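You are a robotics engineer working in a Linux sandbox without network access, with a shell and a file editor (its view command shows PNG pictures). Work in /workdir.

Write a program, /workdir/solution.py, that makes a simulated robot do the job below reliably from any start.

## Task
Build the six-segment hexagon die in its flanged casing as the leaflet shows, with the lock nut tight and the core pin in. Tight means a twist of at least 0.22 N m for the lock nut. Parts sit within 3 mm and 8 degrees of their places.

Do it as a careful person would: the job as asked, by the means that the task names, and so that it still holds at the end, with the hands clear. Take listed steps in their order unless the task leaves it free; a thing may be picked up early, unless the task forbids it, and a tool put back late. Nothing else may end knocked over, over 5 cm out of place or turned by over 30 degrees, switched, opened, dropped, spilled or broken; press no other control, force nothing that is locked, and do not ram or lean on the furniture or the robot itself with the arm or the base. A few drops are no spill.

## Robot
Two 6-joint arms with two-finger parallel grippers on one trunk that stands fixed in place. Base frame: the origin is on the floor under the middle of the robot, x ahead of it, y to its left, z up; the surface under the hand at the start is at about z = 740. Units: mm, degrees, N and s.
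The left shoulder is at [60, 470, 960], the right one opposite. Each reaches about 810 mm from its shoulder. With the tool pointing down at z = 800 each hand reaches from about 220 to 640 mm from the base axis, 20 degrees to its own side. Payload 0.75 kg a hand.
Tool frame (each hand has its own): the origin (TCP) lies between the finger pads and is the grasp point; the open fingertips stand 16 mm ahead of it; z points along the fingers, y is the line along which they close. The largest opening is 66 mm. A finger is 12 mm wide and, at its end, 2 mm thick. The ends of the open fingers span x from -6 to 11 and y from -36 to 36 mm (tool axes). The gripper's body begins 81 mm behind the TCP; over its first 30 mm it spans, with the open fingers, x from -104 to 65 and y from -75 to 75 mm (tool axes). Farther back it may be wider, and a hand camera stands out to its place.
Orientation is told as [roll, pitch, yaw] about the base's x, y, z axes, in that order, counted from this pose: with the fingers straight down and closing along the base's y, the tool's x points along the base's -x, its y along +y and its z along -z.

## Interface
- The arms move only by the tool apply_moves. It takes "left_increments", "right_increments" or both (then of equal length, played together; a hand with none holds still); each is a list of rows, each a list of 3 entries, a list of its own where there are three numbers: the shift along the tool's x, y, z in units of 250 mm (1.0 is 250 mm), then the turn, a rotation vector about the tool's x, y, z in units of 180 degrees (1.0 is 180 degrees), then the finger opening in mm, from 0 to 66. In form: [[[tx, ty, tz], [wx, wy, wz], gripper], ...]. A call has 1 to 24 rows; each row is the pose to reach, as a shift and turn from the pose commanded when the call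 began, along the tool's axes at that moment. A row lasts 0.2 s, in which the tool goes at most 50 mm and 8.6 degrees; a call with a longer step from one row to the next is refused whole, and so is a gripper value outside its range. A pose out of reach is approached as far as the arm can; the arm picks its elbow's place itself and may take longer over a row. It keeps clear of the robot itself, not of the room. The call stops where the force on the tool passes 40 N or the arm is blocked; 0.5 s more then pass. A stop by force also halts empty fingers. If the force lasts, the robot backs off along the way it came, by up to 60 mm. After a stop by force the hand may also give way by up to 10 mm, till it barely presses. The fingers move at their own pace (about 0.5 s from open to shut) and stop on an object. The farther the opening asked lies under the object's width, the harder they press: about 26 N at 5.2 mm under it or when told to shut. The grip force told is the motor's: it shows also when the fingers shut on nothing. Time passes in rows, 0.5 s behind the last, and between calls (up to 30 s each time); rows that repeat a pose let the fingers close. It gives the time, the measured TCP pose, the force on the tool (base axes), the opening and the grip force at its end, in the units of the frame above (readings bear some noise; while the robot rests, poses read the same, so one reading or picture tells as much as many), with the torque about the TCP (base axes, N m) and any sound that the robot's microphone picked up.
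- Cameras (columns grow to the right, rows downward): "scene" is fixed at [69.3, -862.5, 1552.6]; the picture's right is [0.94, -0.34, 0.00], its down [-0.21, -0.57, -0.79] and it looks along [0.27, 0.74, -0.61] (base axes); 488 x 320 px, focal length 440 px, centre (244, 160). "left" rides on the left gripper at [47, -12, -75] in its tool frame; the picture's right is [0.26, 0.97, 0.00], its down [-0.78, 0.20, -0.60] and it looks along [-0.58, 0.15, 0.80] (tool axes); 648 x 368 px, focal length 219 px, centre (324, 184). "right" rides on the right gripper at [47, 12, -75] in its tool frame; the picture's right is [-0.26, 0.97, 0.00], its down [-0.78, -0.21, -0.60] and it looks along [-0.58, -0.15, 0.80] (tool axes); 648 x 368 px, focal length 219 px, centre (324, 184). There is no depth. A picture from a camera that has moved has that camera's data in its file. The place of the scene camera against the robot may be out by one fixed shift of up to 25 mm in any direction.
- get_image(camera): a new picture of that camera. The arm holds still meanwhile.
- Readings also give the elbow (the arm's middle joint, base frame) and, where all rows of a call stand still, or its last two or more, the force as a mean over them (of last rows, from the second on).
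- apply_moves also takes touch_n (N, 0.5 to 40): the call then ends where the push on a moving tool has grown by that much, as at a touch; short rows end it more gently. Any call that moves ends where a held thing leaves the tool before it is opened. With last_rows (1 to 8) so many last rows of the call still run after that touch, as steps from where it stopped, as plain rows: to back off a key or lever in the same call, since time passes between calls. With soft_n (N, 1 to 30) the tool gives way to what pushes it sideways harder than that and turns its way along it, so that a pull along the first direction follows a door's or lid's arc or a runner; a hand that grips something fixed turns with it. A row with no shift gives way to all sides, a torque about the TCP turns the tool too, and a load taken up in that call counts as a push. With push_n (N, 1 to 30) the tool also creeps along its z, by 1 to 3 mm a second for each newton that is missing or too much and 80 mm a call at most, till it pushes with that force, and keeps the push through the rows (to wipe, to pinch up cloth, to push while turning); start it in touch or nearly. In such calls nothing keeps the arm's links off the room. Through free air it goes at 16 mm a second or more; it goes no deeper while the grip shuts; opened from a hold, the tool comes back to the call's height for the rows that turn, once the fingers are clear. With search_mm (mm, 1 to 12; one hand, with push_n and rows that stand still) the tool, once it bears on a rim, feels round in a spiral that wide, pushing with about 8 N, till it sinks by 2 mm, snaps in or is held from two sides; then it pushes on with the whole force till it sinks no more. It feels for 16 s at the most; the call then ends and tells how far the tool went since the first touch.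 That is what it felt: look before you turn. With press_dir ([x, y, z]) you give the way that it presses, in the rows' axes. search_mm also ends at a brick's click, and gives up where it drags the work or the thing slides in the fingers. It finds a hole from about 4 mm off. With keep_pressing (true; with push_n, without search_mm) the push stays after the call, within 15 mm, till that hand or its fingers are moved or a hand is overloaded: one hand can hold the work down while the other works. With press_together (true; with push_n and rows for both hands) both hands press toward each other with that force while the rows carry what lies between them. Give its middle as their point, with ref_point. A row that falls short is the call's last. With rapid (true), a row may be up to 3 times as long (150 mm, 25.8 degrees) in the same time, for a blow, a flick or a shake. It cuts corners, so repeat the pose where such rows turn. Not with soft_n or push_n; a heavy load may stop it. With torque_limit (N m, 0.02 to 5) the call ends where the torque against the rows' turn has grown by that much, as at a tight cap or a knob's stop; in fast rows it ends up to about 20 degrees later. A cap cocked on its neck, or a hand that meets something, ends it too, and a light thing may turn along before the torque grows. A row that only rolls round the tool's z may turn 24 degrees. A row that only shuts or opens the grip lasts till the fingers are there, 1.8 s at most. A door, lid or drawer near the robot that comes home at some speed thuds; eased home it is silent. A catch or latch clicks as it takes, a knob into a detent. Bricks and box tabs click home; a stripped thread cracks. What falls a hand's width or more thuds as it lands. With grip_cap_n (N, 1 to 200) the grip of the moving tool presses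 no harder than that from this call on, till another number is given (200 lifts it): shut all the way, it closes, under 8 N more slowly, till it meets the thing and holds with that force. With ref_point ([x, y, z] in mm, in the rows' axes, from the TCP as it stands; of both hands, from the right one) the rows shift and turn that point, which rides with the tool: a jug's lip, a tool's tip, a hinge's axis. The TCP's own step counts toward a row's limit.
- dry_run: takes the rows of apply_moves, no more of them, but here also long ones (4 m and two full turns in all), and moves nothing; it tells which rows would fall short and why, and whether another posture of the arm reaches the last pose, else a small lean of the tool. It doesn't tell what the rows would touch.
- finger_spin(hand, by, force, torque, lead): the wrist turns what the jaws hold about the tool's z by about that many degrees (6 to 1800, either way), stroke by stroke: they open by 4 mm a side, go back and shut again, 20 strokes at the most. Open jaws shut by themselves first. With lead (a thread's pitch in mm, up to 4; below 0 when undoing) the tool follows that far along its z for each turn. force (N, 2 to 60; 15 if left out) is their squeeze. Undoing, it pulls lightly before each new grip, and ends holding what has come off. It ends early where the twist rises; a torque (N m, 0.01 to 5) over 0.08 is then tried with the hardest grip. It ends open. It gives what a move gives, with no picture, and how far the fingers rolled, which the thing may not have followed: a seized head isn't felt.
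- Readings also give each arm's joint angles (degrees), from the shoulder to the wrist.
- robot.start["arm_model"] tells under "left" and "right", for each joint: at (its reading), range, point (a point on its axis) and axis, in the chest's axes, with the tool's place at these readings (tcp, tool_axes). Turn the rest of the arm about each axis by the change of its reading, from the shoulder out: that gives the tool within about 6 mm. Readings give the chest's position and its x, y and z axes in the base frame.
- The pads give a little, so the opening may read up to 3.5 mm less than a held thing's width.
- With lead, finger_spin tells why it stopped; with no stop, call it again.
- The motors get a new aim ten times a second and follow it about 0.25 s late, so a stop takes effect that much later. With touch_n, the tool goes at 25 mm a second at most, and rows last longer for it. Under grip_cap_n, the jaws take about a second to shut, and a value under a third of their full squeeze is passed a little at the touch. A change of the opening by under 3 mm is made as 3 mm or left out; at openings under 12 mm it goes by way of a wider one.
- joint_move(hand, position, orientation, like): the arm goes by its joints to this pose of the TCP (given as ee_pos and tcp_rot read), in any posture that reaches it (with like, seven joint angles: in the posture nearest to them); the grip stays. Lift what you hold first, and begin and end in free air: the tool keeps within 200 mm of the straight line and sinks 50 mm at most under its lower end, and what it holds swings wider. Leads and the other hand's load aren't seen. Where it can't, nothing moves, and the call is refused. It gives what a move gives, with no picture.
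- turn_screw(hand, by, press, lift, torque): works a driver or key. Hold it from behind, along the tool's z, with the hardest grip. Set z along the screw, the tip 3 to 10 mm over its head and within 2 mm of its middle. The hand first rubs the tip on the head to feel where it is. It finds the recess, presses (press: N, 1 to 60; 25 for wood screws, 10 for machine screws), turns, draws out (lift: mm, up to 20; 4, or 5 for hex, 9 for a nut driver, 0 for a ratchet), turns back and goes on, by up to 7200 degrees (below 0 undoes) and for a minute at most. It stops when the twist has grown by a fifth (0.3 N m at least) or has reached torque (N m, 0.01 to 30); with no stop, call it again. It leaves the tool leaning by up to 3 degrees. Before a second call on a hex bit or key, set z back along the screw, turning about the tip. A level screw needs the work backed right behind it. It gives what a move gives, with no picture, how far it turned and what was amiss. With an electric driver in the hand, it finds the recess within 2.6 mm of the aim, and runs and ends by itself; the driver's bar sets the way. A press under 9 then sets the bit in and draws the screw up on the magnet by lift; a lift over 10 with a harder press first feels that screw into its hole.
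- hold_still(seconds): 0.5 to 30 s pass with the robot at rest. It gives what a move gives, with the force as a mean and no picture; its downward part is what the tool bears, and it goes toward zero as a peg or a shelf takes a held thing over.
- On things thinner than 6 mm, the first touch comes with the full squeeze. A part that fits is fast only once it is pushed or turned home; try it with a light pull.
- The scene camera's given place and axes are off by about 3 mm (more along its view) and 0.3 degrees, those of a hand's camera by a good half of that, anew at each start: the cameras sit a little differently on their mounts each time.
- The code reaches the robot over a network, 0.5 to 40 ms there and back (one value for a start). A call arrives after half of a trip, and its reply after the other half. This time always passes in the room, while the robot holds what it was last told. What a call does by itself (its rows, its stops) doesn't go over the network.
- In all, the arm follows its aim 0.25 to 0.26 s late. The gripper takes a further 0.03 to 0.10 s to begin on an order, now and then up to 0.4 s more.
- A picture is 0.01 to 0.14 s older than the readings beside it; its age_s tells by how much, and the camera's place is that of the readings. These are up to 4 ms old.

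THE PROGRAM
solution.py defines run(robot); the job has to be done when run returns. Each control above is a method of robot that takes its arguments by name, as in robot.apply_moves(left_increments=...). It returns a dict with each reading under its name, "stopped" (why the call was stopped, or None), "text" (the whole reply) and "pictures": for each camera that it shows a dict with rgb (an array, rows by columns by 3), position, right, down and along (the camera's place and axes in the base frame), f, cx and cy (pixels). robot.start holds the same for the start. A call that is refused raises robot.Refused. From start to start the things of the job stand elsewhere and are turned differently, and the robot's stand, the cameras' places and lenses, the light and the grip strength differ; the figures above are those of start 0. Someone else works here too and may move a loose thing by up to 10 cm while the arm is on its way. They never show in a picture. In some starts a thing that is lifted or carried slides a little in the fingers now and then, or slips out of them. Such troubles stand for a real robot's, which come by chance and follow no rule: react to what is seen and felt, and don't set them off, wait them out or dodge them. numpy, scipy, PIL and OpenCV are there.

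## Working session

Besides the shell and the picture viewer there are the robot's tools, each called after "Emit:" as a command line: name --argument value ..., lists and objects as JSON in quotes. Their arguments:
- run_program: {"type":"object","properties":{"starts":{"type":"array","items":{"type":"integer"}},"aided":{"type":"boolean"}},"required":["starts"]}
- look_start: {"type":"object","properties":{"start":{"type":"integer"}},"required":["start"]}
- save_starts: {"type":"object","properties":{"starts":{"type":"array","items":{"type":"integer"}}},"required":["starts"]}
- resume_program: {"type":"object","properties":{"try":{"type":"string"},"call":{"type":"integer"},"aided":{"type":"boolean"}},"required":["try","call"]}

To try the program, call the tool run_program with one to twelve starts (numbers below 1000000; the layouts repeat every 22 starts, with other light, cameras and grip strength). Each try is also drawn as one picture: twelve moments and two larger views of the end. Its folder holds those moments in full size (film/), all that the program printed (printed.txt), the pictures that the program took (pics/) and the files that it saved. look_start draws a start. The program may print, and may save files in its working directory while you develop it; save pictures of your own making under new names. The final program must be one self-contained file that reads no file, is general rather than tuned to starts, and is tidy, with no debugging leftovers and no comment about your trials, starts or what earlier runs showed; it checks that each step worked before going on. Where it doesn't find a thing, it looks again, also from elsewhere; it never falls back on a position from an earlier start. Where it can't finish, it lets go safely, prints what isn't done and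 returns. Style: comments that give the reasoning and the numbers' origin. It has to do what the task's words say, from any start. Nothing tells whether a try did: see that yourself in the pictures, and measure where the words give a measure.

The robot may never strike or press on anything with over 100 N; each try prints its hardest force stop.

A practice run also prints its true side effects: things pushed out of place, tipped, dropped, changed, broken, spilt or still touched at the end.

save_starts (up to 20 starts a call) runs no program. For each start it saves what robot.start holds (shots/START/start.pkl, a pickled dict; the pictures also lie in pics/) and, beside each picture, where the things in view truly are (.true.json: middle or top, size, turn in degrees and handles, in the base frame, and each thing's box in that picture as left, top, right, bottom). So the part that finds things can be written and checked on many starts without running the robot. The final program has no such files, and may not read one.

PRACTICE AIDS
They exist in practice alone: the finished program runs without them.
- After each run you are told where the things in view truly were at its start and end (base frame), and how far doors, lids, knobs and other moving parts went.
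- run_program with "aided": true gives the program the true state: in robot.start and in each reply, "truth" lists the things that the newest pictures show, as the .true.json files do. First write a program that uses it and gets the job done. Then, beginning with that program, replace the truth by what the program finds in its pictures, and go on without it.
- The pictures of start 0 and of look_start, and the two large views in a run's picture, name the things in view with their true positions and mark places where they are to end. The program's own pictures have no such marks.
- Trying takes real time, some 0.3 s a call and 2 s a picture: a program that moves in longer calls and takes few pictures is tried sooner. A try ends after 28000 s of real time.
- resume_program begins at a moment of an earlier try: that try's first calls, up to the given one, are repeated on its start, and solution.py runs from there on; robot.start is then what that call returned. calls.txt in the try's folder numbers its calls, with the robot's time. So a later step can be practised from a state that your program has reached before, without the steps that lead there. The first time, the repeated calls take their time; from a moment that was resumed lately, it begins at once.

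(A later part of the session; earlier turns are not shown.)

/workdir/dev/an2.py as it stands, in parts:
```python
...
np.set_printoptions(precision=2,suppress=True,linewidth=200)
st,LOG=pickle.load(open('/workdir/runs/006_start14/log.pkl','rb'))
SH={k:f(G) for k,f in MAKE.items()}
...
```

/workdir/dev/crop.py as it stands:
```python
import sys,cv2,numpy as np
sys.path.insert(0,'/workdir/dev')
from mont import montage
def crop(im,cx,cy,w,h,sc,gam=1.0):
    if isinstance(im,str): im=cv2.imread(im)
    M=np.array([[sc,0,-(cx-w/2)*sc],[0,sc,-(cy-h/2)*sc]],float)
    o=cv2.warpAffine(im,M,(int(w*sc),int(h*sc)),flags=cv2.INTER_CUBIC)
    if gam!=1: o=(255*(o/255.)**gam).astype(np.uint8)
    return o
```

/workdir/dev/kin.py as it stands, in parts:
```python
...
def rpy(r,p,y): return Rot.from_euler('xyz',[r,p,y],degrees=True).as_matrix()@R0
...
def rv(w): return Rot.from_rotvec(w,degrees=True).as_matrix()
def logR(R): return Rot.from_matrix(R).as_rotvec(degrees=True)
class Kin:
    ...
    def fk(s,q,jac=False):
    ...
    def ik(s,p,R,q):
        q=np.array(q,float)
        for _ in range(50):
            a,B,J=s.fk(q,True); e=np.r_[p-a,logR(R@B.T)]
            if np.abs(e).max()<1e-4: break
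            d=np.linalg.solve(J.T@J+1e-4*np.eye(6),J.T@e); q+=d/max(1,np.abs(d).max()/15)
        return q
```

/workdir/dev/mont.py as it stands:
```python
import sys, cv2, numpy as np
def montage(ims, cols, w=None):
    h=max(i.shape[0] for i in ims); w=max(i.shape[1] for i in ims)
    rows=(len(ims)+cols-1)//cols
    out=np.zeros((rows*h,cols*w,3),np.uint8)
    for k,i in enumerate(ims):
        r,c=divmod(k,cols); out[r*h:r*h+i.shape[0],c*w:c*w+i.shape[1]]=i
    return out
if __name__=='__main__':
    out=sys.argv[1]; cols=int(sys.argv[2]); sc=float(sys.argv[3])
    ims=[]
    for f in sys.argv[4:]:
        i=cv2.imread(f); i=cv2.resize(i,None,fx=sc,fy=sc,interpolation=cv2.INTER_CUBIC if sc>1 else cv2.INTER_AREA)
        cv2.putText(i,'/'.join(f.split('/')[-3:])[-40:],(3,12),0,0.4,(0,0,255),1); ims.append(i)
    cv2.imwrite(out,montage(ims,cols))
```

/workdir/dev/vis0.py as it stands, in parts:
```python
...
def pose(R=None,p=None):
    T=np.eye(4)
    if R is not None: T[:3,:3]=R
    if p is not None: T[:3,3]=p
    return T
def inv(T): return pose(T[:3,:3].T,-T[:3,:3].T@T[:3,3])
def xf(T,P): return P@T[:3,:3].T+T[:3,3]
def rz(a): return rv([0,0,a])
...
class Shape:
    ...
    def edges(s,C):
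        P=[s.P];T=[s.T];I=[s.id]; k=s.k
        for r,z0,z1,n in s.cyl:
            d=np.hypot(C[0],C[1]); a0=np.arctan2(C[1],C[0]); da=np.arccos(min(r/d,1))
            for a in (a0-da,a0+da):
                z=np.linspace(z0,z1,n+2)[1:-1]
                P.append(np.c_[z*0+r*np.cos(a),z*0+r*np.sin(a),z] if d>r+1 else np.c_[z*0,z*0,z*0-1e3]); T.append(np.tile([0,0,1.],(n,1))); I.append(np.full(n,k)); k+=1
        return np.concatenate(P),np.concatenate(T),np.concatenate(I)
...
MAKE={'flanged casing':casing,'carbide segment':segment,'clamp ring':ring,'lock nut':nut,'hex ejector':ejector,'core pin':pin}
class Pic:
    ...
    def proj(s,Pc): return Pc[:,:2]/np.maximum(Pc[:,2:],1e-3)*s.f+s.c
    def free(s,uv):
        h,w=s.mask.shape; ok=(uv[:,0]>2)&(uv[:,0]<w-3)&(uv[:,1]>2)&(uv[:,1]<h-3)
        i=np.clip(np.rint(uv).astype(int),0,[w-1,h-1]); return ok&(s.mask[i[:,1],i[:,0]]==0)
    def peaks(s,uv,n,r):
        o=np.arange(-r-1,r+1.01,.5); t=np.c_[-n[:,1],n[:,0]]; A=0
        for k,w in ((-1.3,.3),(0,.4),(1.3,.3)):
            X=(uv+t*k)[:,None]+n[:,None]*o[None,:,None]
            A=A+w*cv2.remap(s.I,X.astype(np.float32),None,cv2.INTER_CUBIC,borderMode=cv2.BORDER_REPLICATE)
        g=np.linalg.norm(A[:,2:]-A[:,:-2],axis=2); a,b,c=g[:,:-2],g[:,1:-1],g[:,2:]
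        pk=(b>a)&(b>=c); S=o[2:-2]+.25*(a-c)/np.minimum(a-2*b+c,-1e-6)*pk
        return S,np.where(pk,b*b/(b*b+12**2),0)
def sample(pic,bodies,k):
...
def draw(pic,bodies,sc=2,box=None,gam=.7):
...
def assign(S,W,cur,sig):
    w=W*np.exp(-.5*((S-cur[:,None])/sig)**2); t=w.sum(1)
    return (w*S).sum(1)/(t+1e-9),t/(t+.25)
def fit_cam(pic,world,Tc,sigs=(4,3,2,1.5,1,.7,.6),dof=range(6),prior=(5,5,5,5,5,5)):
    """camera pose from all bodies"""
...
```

View /workdir/v/a.png

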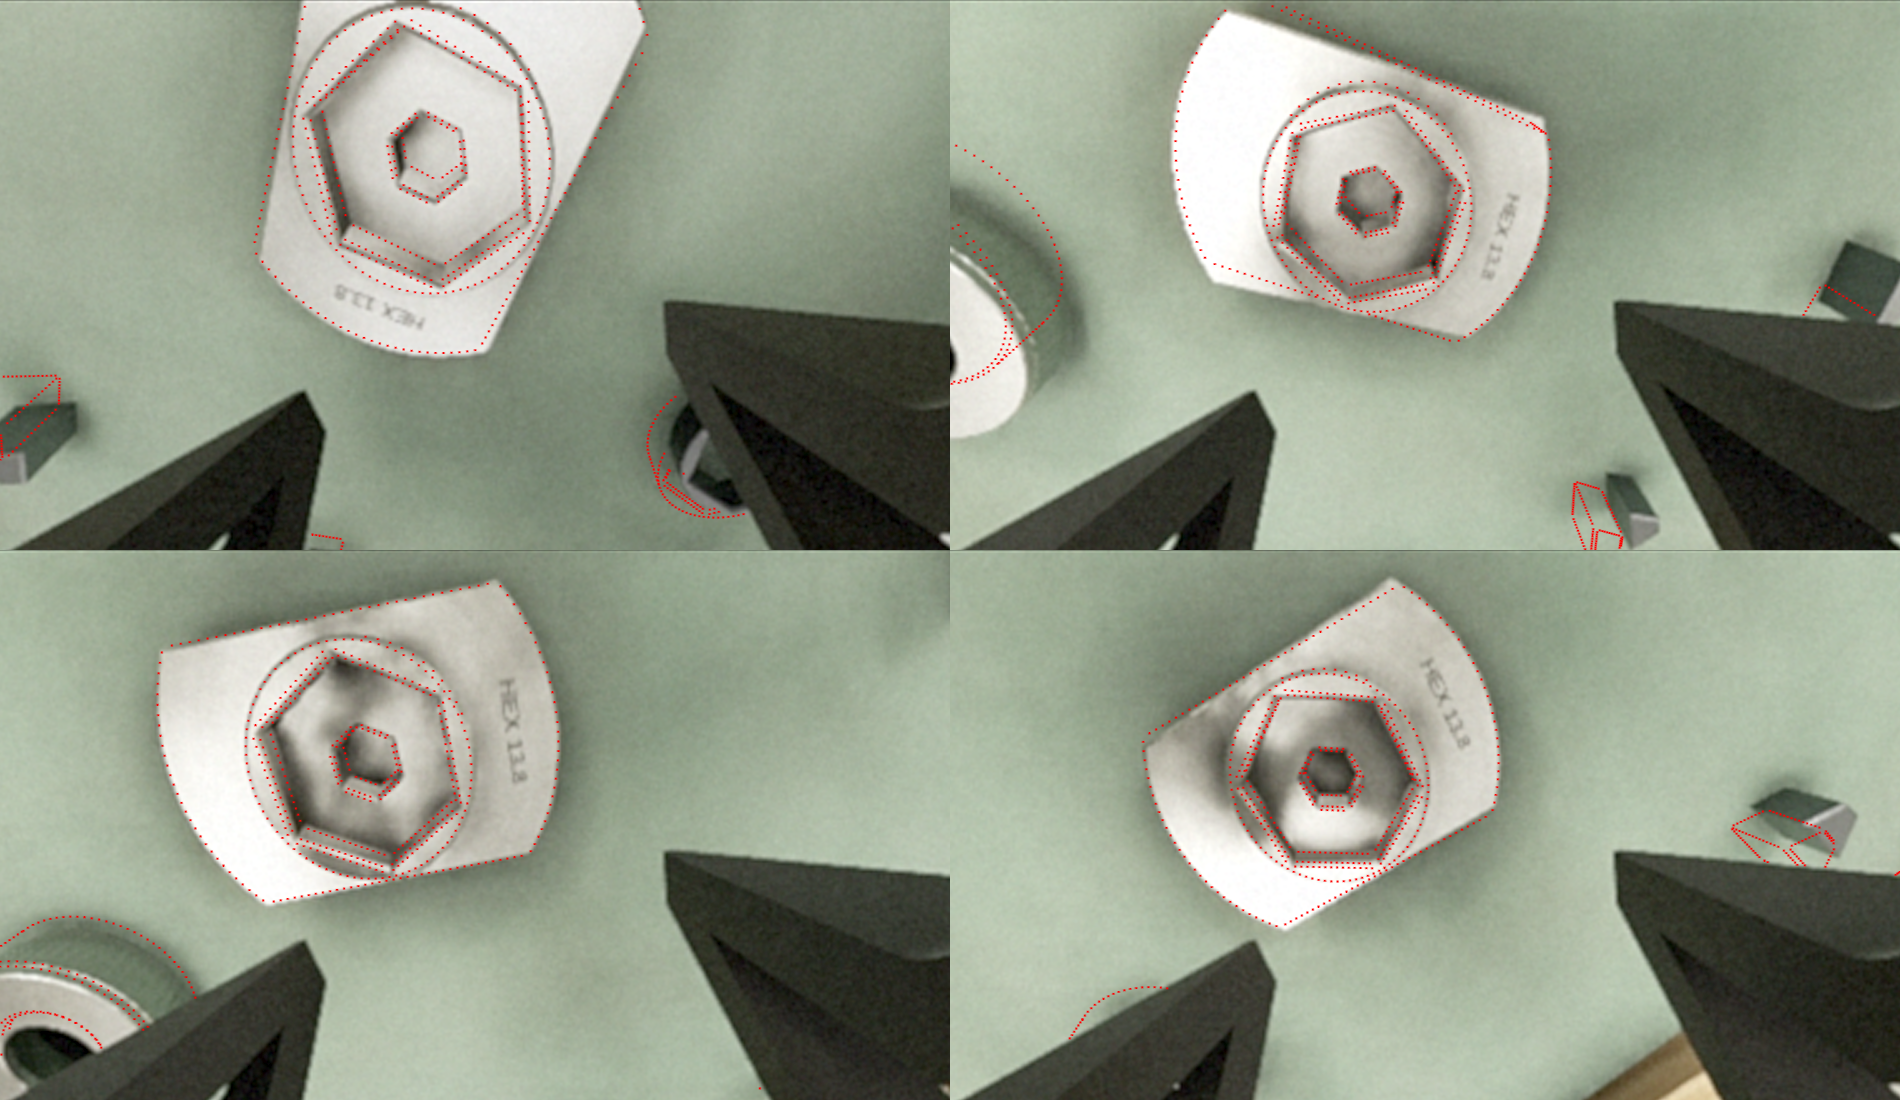

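```bash
cd /workdir; cat > dev/blob0.py <<'E'
from vis0 import *
def foreground(pic):
    f=cv2.GaussianBlur(pic.rgb.astype(np.float32),(0,0),1.0)+8
    L=np.log(f); a=L[...,1]-L[...,0]; b=L[...,1]-L[...,2]; l=L.mean(2)
    gx=cv2.Sobel(L,-1,1,0)/8; gy=cv2.Sobel(L,-1,0,1)/8; g=np.sqrt((gx*gx+gy*gy).mean(2))
    ok=(a>.05)&(b>0)&(pic.mask==0)&(g<.01)&(l>4)
    a0,b0=np.median(a[ok]),np.median(b[ok])
    mat=(np.hypot(a-a0,b-b0)<.6*np.hypot(a0,b0*.5))&(g<.035)
    n,lab,stt,_=cv2.connectedComponentsWithStats(mat.astype(np.uint8),connectivity=4)
    big=stt[:,4]>1500; big[0]=False
    return ~big[lab]
def blobs(pic):
    fg=foreground(pic).astype(np.uint8)
    fg=cv2.erode(fg,np.ones((3,3),np.uint8))
    n,lab,stt,cen=cv2.connectedComponentsWithStats(fg); out=[]
    for i in range(1,n):
        x,y,w,h,A=stt[i]
        if A<15 or x==0 or y==0 or x+w==648 or y+h==368 or (pic.mask[lab==i]).any(): continue
        out.append((cen[i],A))
    return out
E
cat > dev/an3.py <<'E'
import pickle,sys,json; sys.path.insert(0,'/workdir/dev')
from blob0 import *
from mont import montage
from scipy.optimize import least_squares
np.set_printoptions(precision=2,suppress=True,linewidth=200)
SH={k:f(G) for k,f in MAKE.items()}
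OUT=[]
for run,arm,nmax in (('006_start14','right',32),('006_start36','right',32),('006_start14','left',4),('006_start36','left',4)):
    st,LOG=pickle.load(open(f'/workdir/runs/{run}/log.pkl','rb'))
    world=[(SH[t['name']],pose(rz(t['yaw']),[*t['centre'][:2],t['foot_top_z'][0]])) for t in st['truth'] if t['name'] in SH]
    K=Kin(st,arm); ls=[l for l in LOG if l[0]=='pic' and l[1]==arm][:nmax]; D=[]
    for l in ls:
        pic=Pic(l[3]); r=l[4]; Tt=pose(rpy(*r[arm+'_tcp_rot']),r[arm+'_ee_pos']); q=K.ik(Tt[:3,3],Tt[:3,:3],np.array(r[arm+'_joint angles'])[K.k])
        D.append((pic,q,inv(Tt)@pic.T,np.array([b[0] for b in blobs(pic)]).reshape(-1,2),l))
    cen=np.array([xf(T,np.array([0,0,np.concatenate(s.verts)[:,2].max()*.55])) for s,T in world])
    def cam(d,x):
        p,R=K.fk(d[1]+x[:6]); return pose(R,p+x[6:9])@d[2]
    def res(x):
        r=[]
        for d in D:
            if not len(d[3]): continue
            uv=d[0].proj(xf(inv(cam(d,x)),cen)); e=d[3][:,None]-uv[None]; j=np.linalg.norm(e,axis=2).argmin(1); r.append(e[np.arange(len(j)),j].ravel())
        return np.concatenate(r+[x*.5])
    x=np.zeros(9)
    for fs in (15,6,3): x=least_squares(res,x,loss='cauchy',f_scale=fs).x
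    print(run,arm,x,np.median(np.abs(res(x))),len(res(x))//2)
    for d in D: OUT.append((run,arm,d[0],d[1],d[2],cam(d,x),d[4]))
    if run=='006_start14' and arm=='right':
        ims=[draw(d[0],[(s,inv(cam(d,x))@B) for s,B in world],1.5) for d in (D[0],D[1],D[16],D[20])]
        cv2.imwrite('/workdir/v/a.png',montage(ims,2))
pickle.dump(OUT,open('/workdir/dev/cal0.pkl','wb'))
E
time python3 dev/an3.py
```

```text
006_start14 right [-1.97  0.1  -0.69  5.28 -1.47 -0.37 -9.44 -0.42  4.37] 1.0242693707369313 105
006_start36 right [-1.65  0.95  0.38  5.26 -2.49 -0.05 -3.43  0.49 22.59] 2.901053177373228 147
006_start14 left [ 1.84 -0.25  0.3   2.12  0.3  18.74 -0.37 -0.01  0.03] 0.14094026915586255 6
006_start36 left [  9.83 -43.07  20.62 -21.2   -1.8   -2.73   0.     0.23   0.21] 10.14986400615885 15
real	0m6.145s
user	0m5.239s
sys	0m1.264s
```

View /workdir/v/a.png

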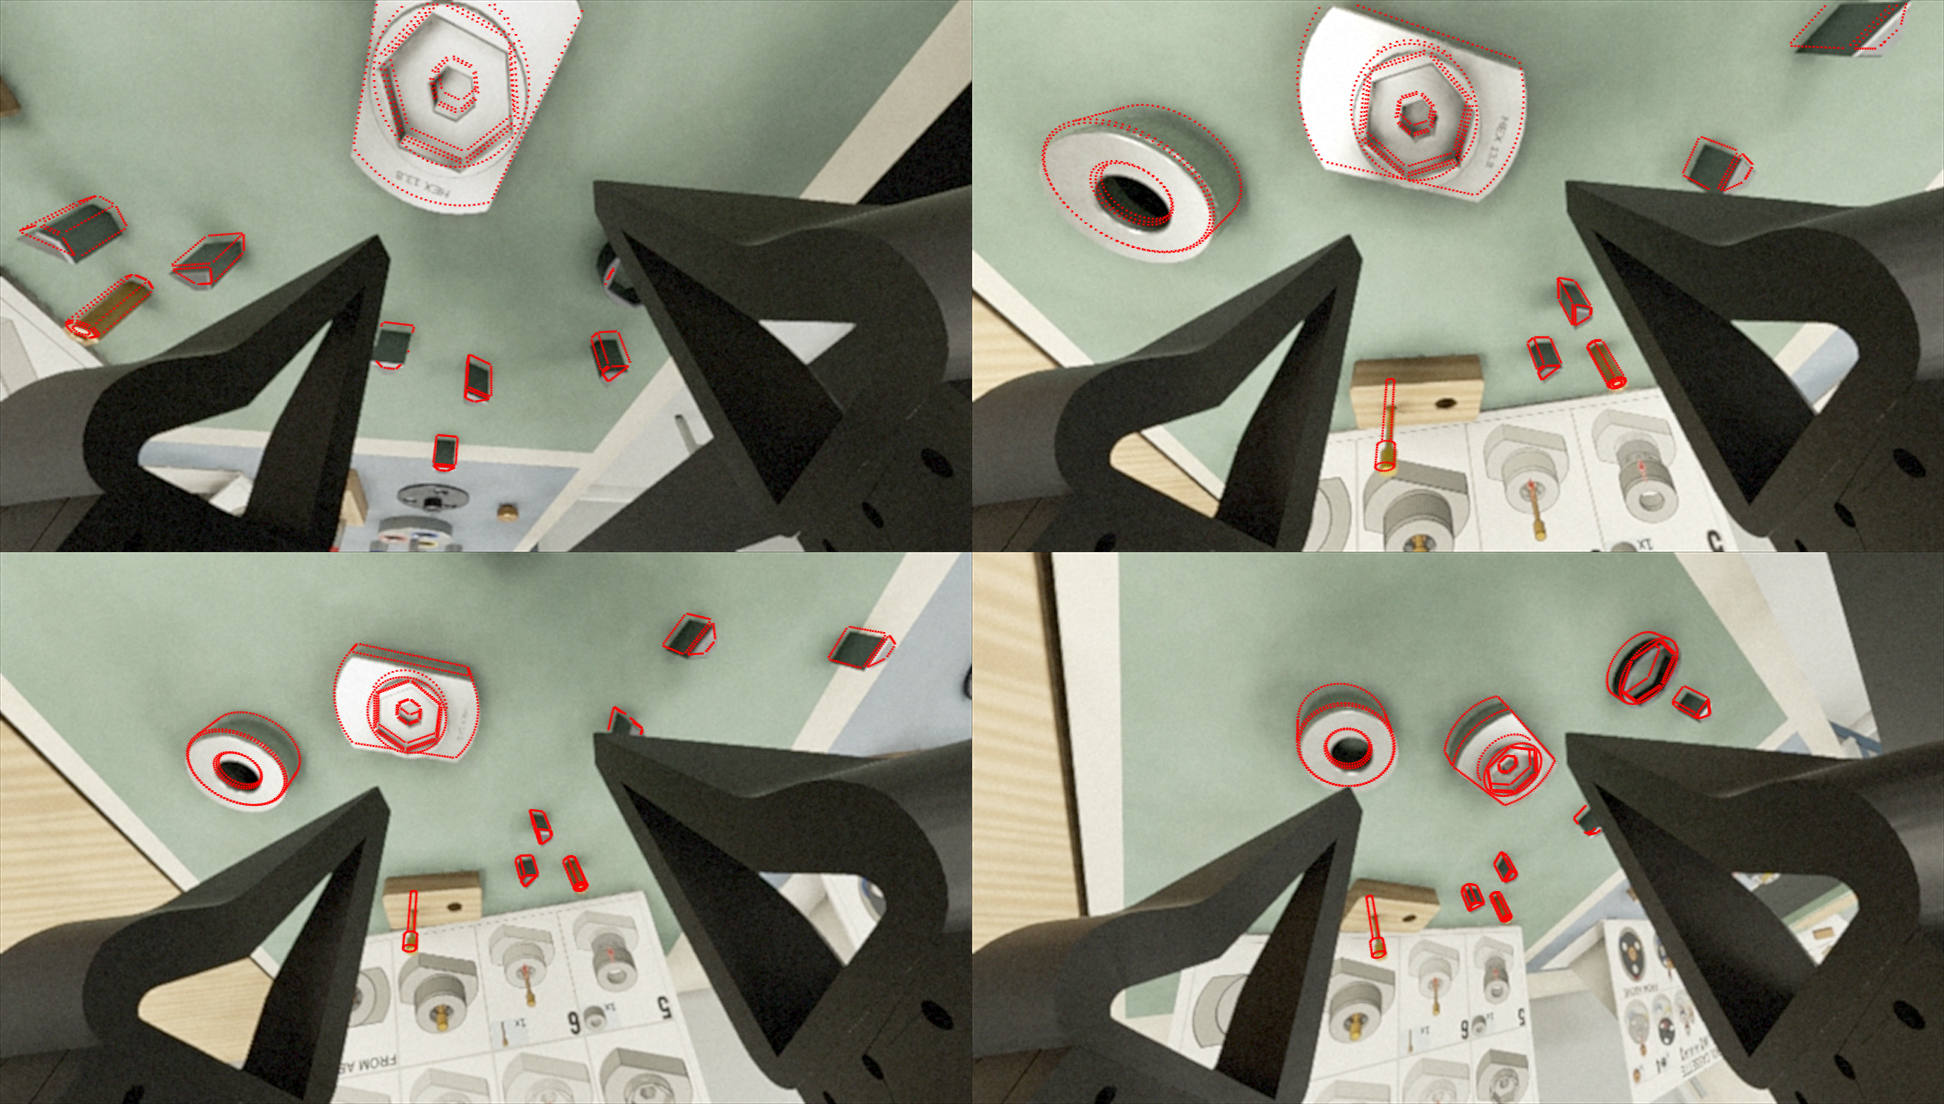

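```bash
cd /workdir; cat > dev/an4.py <<'E'
import pickle,sys,json; sys.path.insert(0,'/workdir/dev')
from vis0 import *
from mont import montage
np.set_printoptions(precision=2,suppress=True,linewidth=200)
OUT=[o for o in pickle.load(open('/workdir/dev/cal0.pkl','rb')) if o[1]=='right' and o[0]=='006_start14'][:27]
st,_=pickle.load(open('/workdir/runs/006_start14/log.pkl','rb'))
names=[t['name'] for t in st['truth'] if t['name'] in MAKE]
TB=[pose(rz(t['yaw']),[*t['centre'][:2],t['foot_top_z'][0]]) for t in st['truth'] if t['name'] in MAKE]; TB0=[T.copy() for T in TB]
g=dict(G); keys=[k for k in g if k not in('fr','fw','bh','sh','rh','nh','eh','ph','si')]
SH={k:f(g) for k,f in MAKE.items()}
cams=[]
for o in OUT:
    T,q,H=fit_cam(o[2],[(SH[n],B) for n,B in zip(names,TB)],o[5],sigs=(5,4,3,2,1.5),prior=(3,3,3,1,1,1)); cams.append(T)
nb=len(TB); nc=len(cams); ns=len(keys); NP=6*nc+3*nb+ns
for sig in (2,2,1.5,1.5,1,1,1,.7,.7,.7,.5,.5):
    SH={k:f(g) for k,f in MAKE.items()}
    DS={}
    for j,k in enumerate(keys):
        g2=dict(g); g2[k]+=.01
        for n,f in MAKE.items():
            s2=f(g2)
            if np.abs(s2.P-SH[n].P).max()>1e-6: DS.setdefault(n,[]).append((j,s2))
    blocks=[]
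    for i,(o,Tc) in enumerate(zip(OUT,cams)):
        pic=o[2]; bodies=[(SH[n],inv(Tc)@B) for n,B in zip(names,TB)]
        for k,(s,T) in enumerate(bodies):
            if T[2,3]<30: continue
            idx,uv,N=sample(pic,bodies,k)
            if len(idx)<5: continue
            C=inv(T)[:3,3]; Pb=s.edges(C)[0][idx]; P=xf(T,Pb)
            S,W=pic.peaks(uv,N,np.ceil(2.5*sig+1))
            a=np.c_[N,-(N*P[:,:2]).sum(1)/P[:,2]]*pic.f/P[:,2:]; ab=a@T[:3,:3]; aw=a@Tc[:3,:3].T
            J=[a,np.cross(P,a)*np.pi/180,aw[:,:2],np.cross(Pb,ab)[:,2:]*np.pi/180]; cols=list(range(6*i,6*i+6))+list(range(6*nc+3*k,6*nc+3*k+3))
            for j,s2 in DS[names[k]]:
                J.append((((s2.edges(C)[0][idx]-Pb)/.01)*ab).sum(1)[:,None]); cols.append(6*nc+3*nb+j)
            blocks.append((np.array(cols),np.concatenate(J,1),S,W,np.clip(100/P[:,2],0,1)))
    x=np.zeros(NP)
    for it in range(4):
        H=np.diag(np.r_[np.full(6*nc,.05),np.full(3*nb,1.),np.full(ns,.3)]); b=np.zeros(NP)
        for k in range(nb):
            d=np.r_[TB0[k][:2,3]-TB[k][:2,3],logR(TB0[k][:3,:3]@TB[k][:3,:3].T)[2]]; b[6*nc+3*k:6*nc+3*k+3]+=d
        for cols,J,S,W,wd in blocks:
            m,w=assign(S,W,J@x[cols],sig); w=w*wd; H[np.ix_(cols,cols)]+=(J.T*w)@J; b[cols]+=(J.T*w)@m
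        x=np.linalg.solve(H,b)
    for i in range(nc): cams[i]=cams[i]@inv(pose(rv(x[6*i+3:6*i+6]),x[6*i:6*i+3]))
    for k in range(nb):
        d=x[6*nc+3*k:6*nc+3*k+3]; TB[k]=pose(rz(d[2])@TB[k][:3,:3],TB[k][:3,3]+[d[0],d[1],0])
    for j,k in enumerate(keys): g[k]+=x[6*nc+3*nb+j]
print({k:round(float(v),2) for k,v in g.items()})
for n,a,b in zip(names,TB,TB0): print(n,a[:2,3]-b[:2,3],logR(a[:3,:3]@b[:3,:3].T)[2].round(1),end='; ')
SH={k:f(g) for k,f in MAKE.items()}
pickle.dump((g,names,TB,cams,[o[3:5] for o in OUT],[o[2].T for o in OUT]),open('/workdir/dev/cal1.pkl','wb'))
ims=[draw(OUT[i][2],[(SH[n],inv(cams[i])@B) for n,B in zip(names,TB)],3,(40,0,460,180)) for i in (0,1,16)]
cv2.imwrite('/workdir/v/a.png',montage(ims,1))
E
time python3 dev/an4.py
```

```text
{'fh': 22.68, 'br': 24.66, 'bh': 34.0, 'bc': 0.63, 'paf': 38.85, 'pz': 21.92, 'pc': 0.05, 'haf': 14.61, 'hz': 7.29, 'hc': 0.02, 'fr': 46.0, 'fw': 29.0, 'si': 6.9, 'so': 18.13, 'sg': 0.29, 'sh': 28.0, 'sci': -0.09, 'sco': 0.19, 'rr': 24.28, 'raf': 39.96, 'rc': -0.03, 'rh': 16.0, 'nr': 29.02, 'nh': 30.0, 'nc': -0.03, 'nb': 12.51, 'nbc': 0.01, 'nt': 0.03, 'eaf': 12.81, 'eh': 38.0, 'ec': 1.19, 'eb': 2.56, 'pr': 2.68, 'phr': 5.56, 'ph': 66.0, 'phh': 12.62}
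flanged casing [-0.3  -1.29] -0.2; hex ejector [0.87 0.11] 0.7; carbide segment [0.01 1.07] -0.1; carbide segment [-0.68  1.08] -0.3; carbide segment [-0.43  1.47] 0.6; carbide segment [ 0.19 -0.55] 0.1; carbide segment [-1.14  1.07] -1.0; carbide segment [1.84 0.12] -0.3; clamp ring [-1.64  0.05] 0.0; core pin [ 0.84 -0.68] 0.0; lock nut [ 0.49 -2.43] 0.0; 
real	0m11.315s
user	0m11.214s
sys	0m0.298s
```

View /workdir/v/a.png

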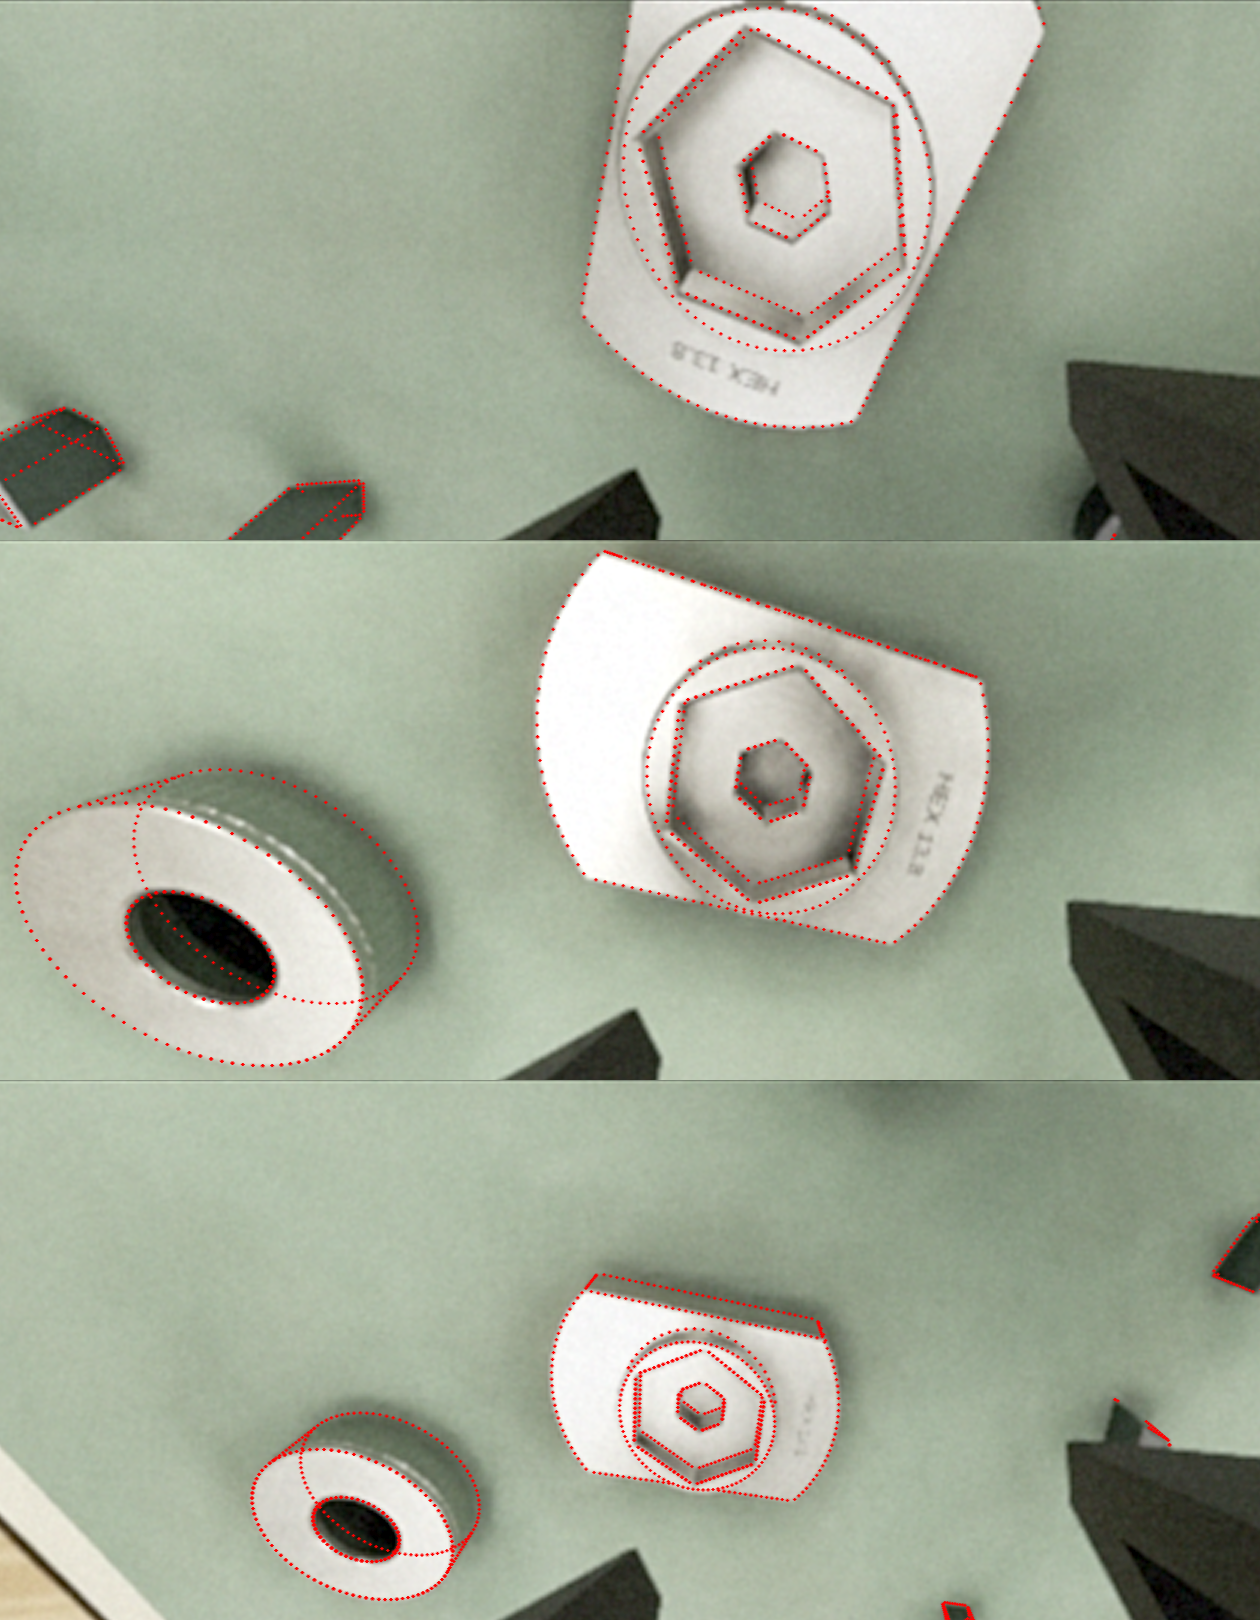

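```bash
cd /workdir; cat > dev/an5.py <<'E'
import pickle,sys,json; sys.path.insert(0,'/workdir/dev')
from vis0 import *
np.set_printoptions(precision=2,suppress=True,linewidth=200)
lsd=cv2.createLineSegmentDetector(0)
for s in range(0,22,2):
  for c in ('left','right'):
    st=pickle.load(open(f'/workdir/shots/{s}/start.pkl','rb')); pic=Pic(st['pictures'][c])
    Ls=lsd.detect(cv2.cvtColor(pic.rgb,cv2.COLOR_RGB2GRAY))[0][:,0]
    for l in Ls:
        a,b=l[:2],l[2:]; ln=np.linalg.norm(b-a)
        if ln<240: continue
        t=(b-a)/ln; n=np.array([t[1],-t[0]]); u=np.linspace(.03,.97,80); uv=a+u[:,None]*(b-a)
        if pic.free(uv).mean()<.9: continue
        S,W=pic.peaks(uv,np.tile(n,(80,1)),3); d=S[np.arange(80),W.argmax(1)]
        co=np.polyfit((u-.5)*2,d,2); dist=(pic.c-a)@n
        print(s,c,int(ln),'dist',int(dist),'sag %.2f'%(co[0]*np.sign(dist)),'rms %.2f'%np.std(d-np.polyval(co,(u-.5)*2)))
E
python3 dev/an5.py
cat > dev/an6.py <<'E'
import pickle,sys,json; sys.path.insert(0,'/workdir/dev')
from vis0 import *
from scipy.optimize import least_squares
np.set_printoptions(precision=2,suppress=True,linewidth=200)
g,names,TB,cams,qm,Tr=pickle.load(open('/workdir/dev/cal1.pkl','rb'))
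st,LOG=pickle.load(open('/workdir/runs/006_start14/log.pkl','rb')); K=Kin(st,'right')
ls=[l for l in LOG if l[0]=='pic' and l[1]=='right']
print(qm[0][1], qm[5][1][:3,3])
for (q,M),T,l in zip(qm,cams,ls):
    Tt=T@inv(M); qt=K.ik(Tt[:3,3],Tt[:3,:3],q); print(q.round(0),'true-read',qt-q,'cmd-read',l[5]-q,'dp',Tt[:3,3]-K.fk(q)[0])
E
python3 dev/an6.py
```

```text
0 left 291 dist -51 sag 0.88 rms 0.62
0 right 298 dist 36 sag 0.05 rms 0.03
0 right 300 dist -39 sag -0.85 rms 0.48
2 left 284 dist 47 sag -0.03 rms 0.09
2 left 275 dist -29 sag -0.01 rms 0.04
2 right 374 dist 11 sag -3.19 rms 0.92
2 right 298 dist -12 sag -2.42 rms 0.57
2 right 259 dist 188 sag -0.14 rms 0.09
2 right 247 dist 57 sag -1.79 rms 1.48
2 right 292 dist -55 sag 1.00 rms 1.85
2 right 241 dist 162 sag -0.07 rms 0.93
4 left 276 dist -6 sag 0.04 rms 0.06
4 left 275 dist 26 sag 0.03 rms 0.06
4 left 241 dist -180 sag 0.01 rms 0.06
4 right 257 dist 28 sag -0.04 rms 0.03
4 right 240 dist 122 sag 0.59 rms 0.21
4 right 250 dist -31 sag -0.02 rms 0.03
4 right 320 dist 175 sag -1.68 rms 0.69
4 right 257 dist 122 sag -0.15 rms 0.14
4 right 294 dist -103 sag -0.02 rms 0.09
6 left 254 dist 205 sag -0.03 rms 0.08
6 left 313 dist 182 sag -0.17 rms 0.39
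6 right 272 dist 51 sag 0.14 rms 0.16
8 left 249 dist -2 sag 0.55 rms 0.38
8 left 260 dist 19 sag -0.05 rms 0.06
8 right 333 dist 51 sag 0.23 rms 0.11
10 left 269 dist 10 sag -0.04 rms 0.06
10 left 273 dist 8 sag -0.04 rms 0.04
10 left 257 dist -195 sag -0.01 rms 0.04
12 left 417 dist 146 sag -0.30 rms 0.10
12 left 243 dist -124 sag 0.03 rms 0.05
12 right 289 dist 142 sag 0.16 rms 0.05
12 right 250 dist 203 sag -0.28 rms 0.17
12 right 350 dist -120 sag -0.02 rms 0.05
14 left 303 dist 40 sag -0.07 rms 0.09
16 left 240 dist -4 sag 0.01 rms 0.02
16 left 293 dist -174 sag 0.01 rms 0.05
16 right 377 dist 111 sag 0.05 rms 0.04
16 right 370 dist -91 sag -0.01 rms 0.05
18 left 251 dist -6 sag 0.00 rms 0.11
20 left 300 dist 186 sag -0.40 rms 0.22
20 right 317 dist 30 sag 0.18 rms 0.04
20 right 318 dist -33 sag -2.21 rms 0.59
20 right 283 dist -22 sag -0.01 rms 0.03
20 right 240 dist -118 sag -0.39 rms 1.63
[[ -0.26  -0.78  -0.58  46.75]
 [  0.97  -0.21  -0.15  12.6 ]
 [ -0.    -0.6    0.8  -74.38]
 [  0.     0.     0.     1.  ]] [ 47.21  12.86 -74.11]
[ 57.  55.  48.  -3.  76. -57.] true-read [-1.27 -2.86  4.6   5.06 -3.82  0.21] cmd-read [-0.35 -2.29 -1.04  0.29  0.26  0.37] dp [-4.37  1.04  5.05]
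[53. 53. 49. -1. 76. 36.] true-read [-1.42 -3.46  5.63  5.88 -4.64 -0.23] cmd-read [ 0.29 -2.09 -1.27 -0.16  0.26 -0.26] dp [-5.35  1.41  6.43]
[51. 58. 42.  0. 79. 59.] true-read [-1.15 -3.89  6.66  5.34 -5.3  -0.06] cmd-read [ 0.34 -2.29  0.08 -0.19 -0.13 -0.29] dp [-5.67  2.59  6.28]
[52. 48. 58. -1. 68. 78.] true-read [-1.18 -2.57  3.88  5.36 -3.77  0.12] cmd-read [ 0.23 -0.68 -0.75  0.09 -0.03 -0.48] dp [-4.33  2.74  6.55]
[51. 57. 40.  9. 85. -6.] true-read [-1.25 -4.02  6.8   5.24 -4.99 -0.41] cmd-read [ 0.37 -0.86 -0.58  0.05 -0.4  -0.12] dp [-4.49  1.9   8.71]
[51. 50. 55.  3. 71. 47.] true-read [-1.31 -3.26  5.19  5.77 -4.58 -0.39] cmd-read [ 0.28 -1.91 -1.35 -0.03  0.17 -0.43] dp [-4.61  2.09  8.13]
[ 56.  52.  54.  -4.  71. -56.] true-read [-1.28 -2.62  4.07  5.03 -3.59  0.2 ] cmd-read [-0.16 -2.4   0.16  0.12 -0.42  0.45] dp [-4.04  0.8   5.14]
[50. 43. 65.  6. 66. 80.] true-read [-1.23 -2.42  3.44  5.53 -3.48 -0.16] cmd-read [-0.27 -0.38 -1.38  0.02  0.53 -0.17] dp [-3.06  3.43  8.78]
[ 52.  51.  51.  -5.  80. 102.] true-read [-1.26 -2.85  4.28  5.57 -3.93  0.12] cmd-read [-0.24 -2.19 -0.24  0.01 -0.03 -0.36] dp [-5.91  3.65  4.92]
[ 53.  50.  58.  -1.  61. -24.] true-read [-1.29 -2.73  4.39  5.14 -3.97  0.04] cmd-read [-0.34 -0.44 -1.06  0.06  0.04 -0.05] dp [-2.62 -0.51  6.51]
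[53. 58. 38. -4. 87. 19.] true-read [-1.54 -4.49  7.74  5.95 -5.61 -0.09] cmd-read [-0.32 -0.25 -1.52  0.13  0.17 -0.41] dp [-6.21  0.45  4.73]
[ 58.  52.  49.  -4.  83. -68.] true-read [-1.28 -2.71  4.14  5.04 -3.49  0.22] cmd-read [-0.12 -2.34  0.15 -0.31 -0.18  0.32] dp [-4.94  1.64  4.67]
[52. 57. 41. -4. 85. 91.] true-read [-1.31 -3.71  6.18  5.78 -4.96  0.18] cmd-read [-0.19 -0.61 -0.87 -0.2  -0.13  0.18] dp [-6.45  3.05  4.62]
[50. 53. 51. -2. 77. 65.] true-read [-1.26 -3.12  5.01  5.51 -4.4  -0.08] cmd-read [-0.19 -2.28 -0.09 -0.08 -0.28  0.4 ] dp [-5.52  2.94  5.44]
[ 43.  38.  59.   6.  69. -27.] true-read [-1.48 -3.1   4.61  5.29 -3.99 -0.34] cmd-read [ 0.32 -0.59 -1.02 -0.11  0.13  0.28] dp [-2.74 -1.01  9.12]
[ 46.  41.  54. -11.  94. -22.] true-read [-1.74 -3.78  5.76  5.58 -4.67 -0.03] cmd-read [-0.4  -0.69  0.06  0.05 -0.29  0.04] dp [-6.73 -1.41  1.22]
[59. 46. 48. -5. 81. 46.] true-read [-1.24 -3.35  5.05  5.59 -4.19  0.22] cmd-read [-0.18 -0.32 -1.41 -0.18  0.27  0.1 ] dp [-6.98  1.56  6.22]
[46. 49. 45. -5. 82. 49.] true-read [-1.52 -3.49  5.5   5.65 -4.39 -0.03] cmd-read [-0.21 -2.53  0.52  0.02 -0.68  0.31] dp [-4.72  1.02  5.53]
[ 37.  43.  70.  30.  73. -71.] true-read [-1.72 -3.09  5.06  5.9  -4.4  -2.21] cmd-read [-0.19 -0.43 -0.93  0.45  0.09  0.11] dp [ 3.06 -0.37 11.59]
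[ 57.  43.  53. -10.  85.  50.] true-read [-1.29 -3.4   4.81  5.65 -4.09  0.28] cmd-read [-0.23 -0.75 -0.64  0.04 -0.01  0.09] dp [-8.04  1.25  4.8 ]
[ 42.  18. 102.  16.  53. -16.] true-read [-1.43 -2.31  2.46  5.25 -2.42 -0.29] cmd-read [-0.07 -0.46 -0.64  0.38 -0.1   0.18] dp [-0.73  0.7  10.02]
[ 39.  33.  68.   5.  82. -51.] true-read [-2.   -2.75  3.8   5.65 -3.37 -0.91] cmd-read [-0.26 -0.75 -0.61  0.36 -0.3   0.28] dp [-2.69 -0.27  7.01]
[60. 38. 71.  2. 59. 23.] true-read [-1.18 -2.57  3.55  5.69 -3.54 -0.12] cmd-read [-0.23 -0.71 -0.75  0.29 -0.25  0.14] dp [-4.83  1.08  8.57]
[ 42.  45.  55.   5.  77. -77.] true-read [-1.83 -3.47  5.67  5.64 -4.92 -0.91] cmd-read [-0.14 -0.6   0.29 -0.19 -0.67  0.55] dp [-1.66 -1.26  7.03]
[ 36.  46.  49.   2.  69. -15.] true-read [-1.83 -2.36  3.53  5.75 -3.01 -0.52] cmd-read [ 0.22 -2.38  0.28  0.12 -0.37  0.17] dp [ 0.16 -1.56  7.88]
[ 61.  26.  80. -10.  84.  21.] true-read [-1.24 -2.83  3.08  5.68 -2.72  0.03] cmd-read [ 0.17 -0.42 -1.05  0.16  0.11  0.08] dp [-11.41   0.31   3.87]
[57. 21. 91.  0. 67. 57.] true-read [-1.01 -2.55  2.92  5.47 -3.15  0.12] cmd-read [-0.26 -1.98  0.26  0.02 -0.45  0.55] dp [-8.95  3.31  6.4 ]
```

```bash
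cd /workdir; cat > dev/an7.py <<'E'
import pickle,sys,json; sys.path.insert(0,'/workdir/dev')
from vis0 import *
from scipy.optimize import least_squares
np.set_printoptions(precision=2,suppress=True,linewidth=200)
g,names,TB,cams,qm,Tr=pickle.load(open('/workdir/dev/cal1.pkl','rb'))
st,LOG=pickle.load(open('/workdir/runs/006_start14/log.pkl','rb')); K=Kin(st,'right')
ls=[l for l in LOG if l[0]=='pic' and l[1]=='right']
Ms=np.array([m for q,m in qm]); print('mount sd',Ms[:,:3,3].std(0),np.array([logR(m[:3,:3]@Ms[0,:3,:3].T) for m in Ms]).std(0))
M=pose(Rot.from_matrix(Ms[:,:3,:3]).mean().as_matrix(),Ms[:,:3,3].mean(0))
def tau(q):
    p,R,J=K.fk(q,True); wr=p-R[:,2]*199.8
    J3=J[2]*180/np.pi/1000
    return -J3
def model(x,q,l,use):
    d=x[:6].copy()
    if 'flex' in use: d[[1,2,4]]+=x[6:9]*tau(q)[[1,2,4]]
    if 'play' in use: d+=x[9:15]*np.clip((l[5]-q+np.array([0,1.35,.6,0,0,0]))/np.array([.25,.8,.6,.2,.3,.35]),-1,1)
    p,R=K.fk(q+d)
    if 'base' in use: p=p+x[15:18]
    if 'z' in use: p=p+[0,0,x[17]]
    T=pose(R,p)@M
    if 'cam' in use: T=T@pose(rv(x[21:24]),x[18:21])
    return T
for use in ([],['z'],['base'],['cam'],['flex'],['flex','cam'],['base','cam'],['flex','cam','play'],['flex','base','cam','play']):
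    def res(x,raw=False):
        r=[]
        for (q,_),T,l in zip(qm,cams,ls):
            A=model(x,q,l,use); dr=logR(T[:3,:3]@A[:3,:3].T); c=T[:3,3]+T[:3,2]*0; tgt=np.array([0,-40,110.])
            r.append(np.r_[xf(T,tgt)-xf(A,tgt),dr*3])
        return np.array(r) if raw else np.r_[np.ravel(r),x*.03]
    x=least_squares(res,np.zeros(24),loss='soft_l1').x
    print(use,'rms',res(x,1).std(0)/[1,1,1,3,3,3],'\n    ',x[:6],x[6:9],x[9:15],x[15:18],x[18:])
E
python3 dev/an7.py
```

```text
mount sd [0.38 0.25 0.2 ] [0.05 0.04 0.03]
[] rms [1.86 2.32 1.85 0.29 0.22 0.24] 
     [-1.35 -2.67  3.98  5.48 -3.55 -0.1 ] [0. 0. 0.] [0. 0. 0. 0. 0. 0.] [0. 0. 0.] [0. 0. 0. 0. 0. 0.]
['z'] rms [1.89 2.28 1.95 0.28 0.22 0.2 ] 
     [-1.35 -2.81  3.81  5.47 -3.25 -0.07] [-0.  0.  0.] [0. 0. 0. 0. 0. 0.] [ 0.    0.   -2.25] [0. 0. 0. 0. 0. 0.]
['base'] rms [0.96 1.23 0.96 0.27 0.21 0.12] 
     [-1.56 -0.2   0.02  5.44 -2.27 -0.17] [ 0.  0. -0.] [-0.  0.  0. -0. -0. -0.] [-8.57 -6.76  3.36] [0. 0. 0. 0. 0. 0.]
['cam'] rms [1.44 1.73 1.52 0.25 0.28 0.17] 
     [-1.34 -2.13  3.11  5.35 -3.16 -0.47] [ 0.  0. -0.] [-0. -0.  0. -0.  0.  0.] [ 0. -0.  0.] [-1.09 -1.46 -2.32  0.03 -0.11  0.48]
['flex'] rms [1.75 2.27 0.96 0.28 0.24 0.24] 
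     [-1.34 -5.72  5.42  5.47 -3.59 -0.09] [ 5.33 -4.5   0.21] [0. 0. 0. 0. 0. 0.] [0. 0. 0.] [0. 0. 0. 0. 0. 0.]
['flex', 'cam'] rms [1.32 1.73 0.75 0.26 0.25 0.17] 
     [-1.33 -5.14  5.06  5.32 -3.24 -0.46] [ 5.   -5.77  0.28] [-0.  0.  0.  0.  0.  0.] [ 0.  0. -0.] [-1.05 -1.63 -1.48  0.13 -0.15  0.47]
['base', 'cam'] rms [0.44 0.52 0.79 0.26 0.2  0.1 ] 
     [-1.58 -0.19  0.09  5.31 -2.39 -0.33] [-0.  0.  0.] [-0. -0.  0.  0.  0. -0.] [-8.03 -5.76  5.21] [-0.57 -1.87  0.03  0.2  -0.04  0.18]
['flex', 'cam', 'play'] rms [1.3  1.72 0.67 0.26 0.26 0.16] 
     [-1.33 -5.22  5.09  5.31 -3.2  -0.44] [ 5.15 -6.    0.69] [-0.02  0.02  0.08 -0.03  0.11  0.01] [ 0. -0. -0.] [-1.06 -1.69 -1.48  0.13 -0.13  0.47]
['flex', 'base', 'cam', 'play'] rms [0.49 0.47 0.67 0.25 0.2  0.1 ] 
     [-1.56 -1.37  0.67  5.3  -2.23 -0.29] [ 1.56 -1.4  -0.73] [ 0.    0.02  0.07 -0.01  0.08 -0.03] [-7.43 -5.21  1.93] [-0.57 -1.12 -0.86  0.22 -0.05  0.19]
```

```bash
cd /workdir; python3 - <<'E'
import sys,pickle; sys.path.insert(0,'/workdir/dev')
from crop import *
st,LOG=pickle.load(open('/workdir/runs/006_start14/log.pkl','rb'))
ls=[l for l in LOG if l[0]=='pic' and l[1]=='right' and l[2][0]=='g']
print([(l[2],l[4]['right_opening'],l[4]['right_grasp_force']) for l in ls])
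ims=[crop(l[3]['rgb'][:,:,::-1].copy(),324,220,320,260,2,.45) for l in ls]
cv2.imwrite('/workdir/v/a.png',montage(ims,3))
E
```

```text
[('g50', 50.0, 0.1), ('g35', 35.1, 0.1), ('g20', 19.9, 0.1), ('g12', 12.0, 0.1), ('g0', 0.0, 25.6), ('g66', 65.9, 0.1)]
```

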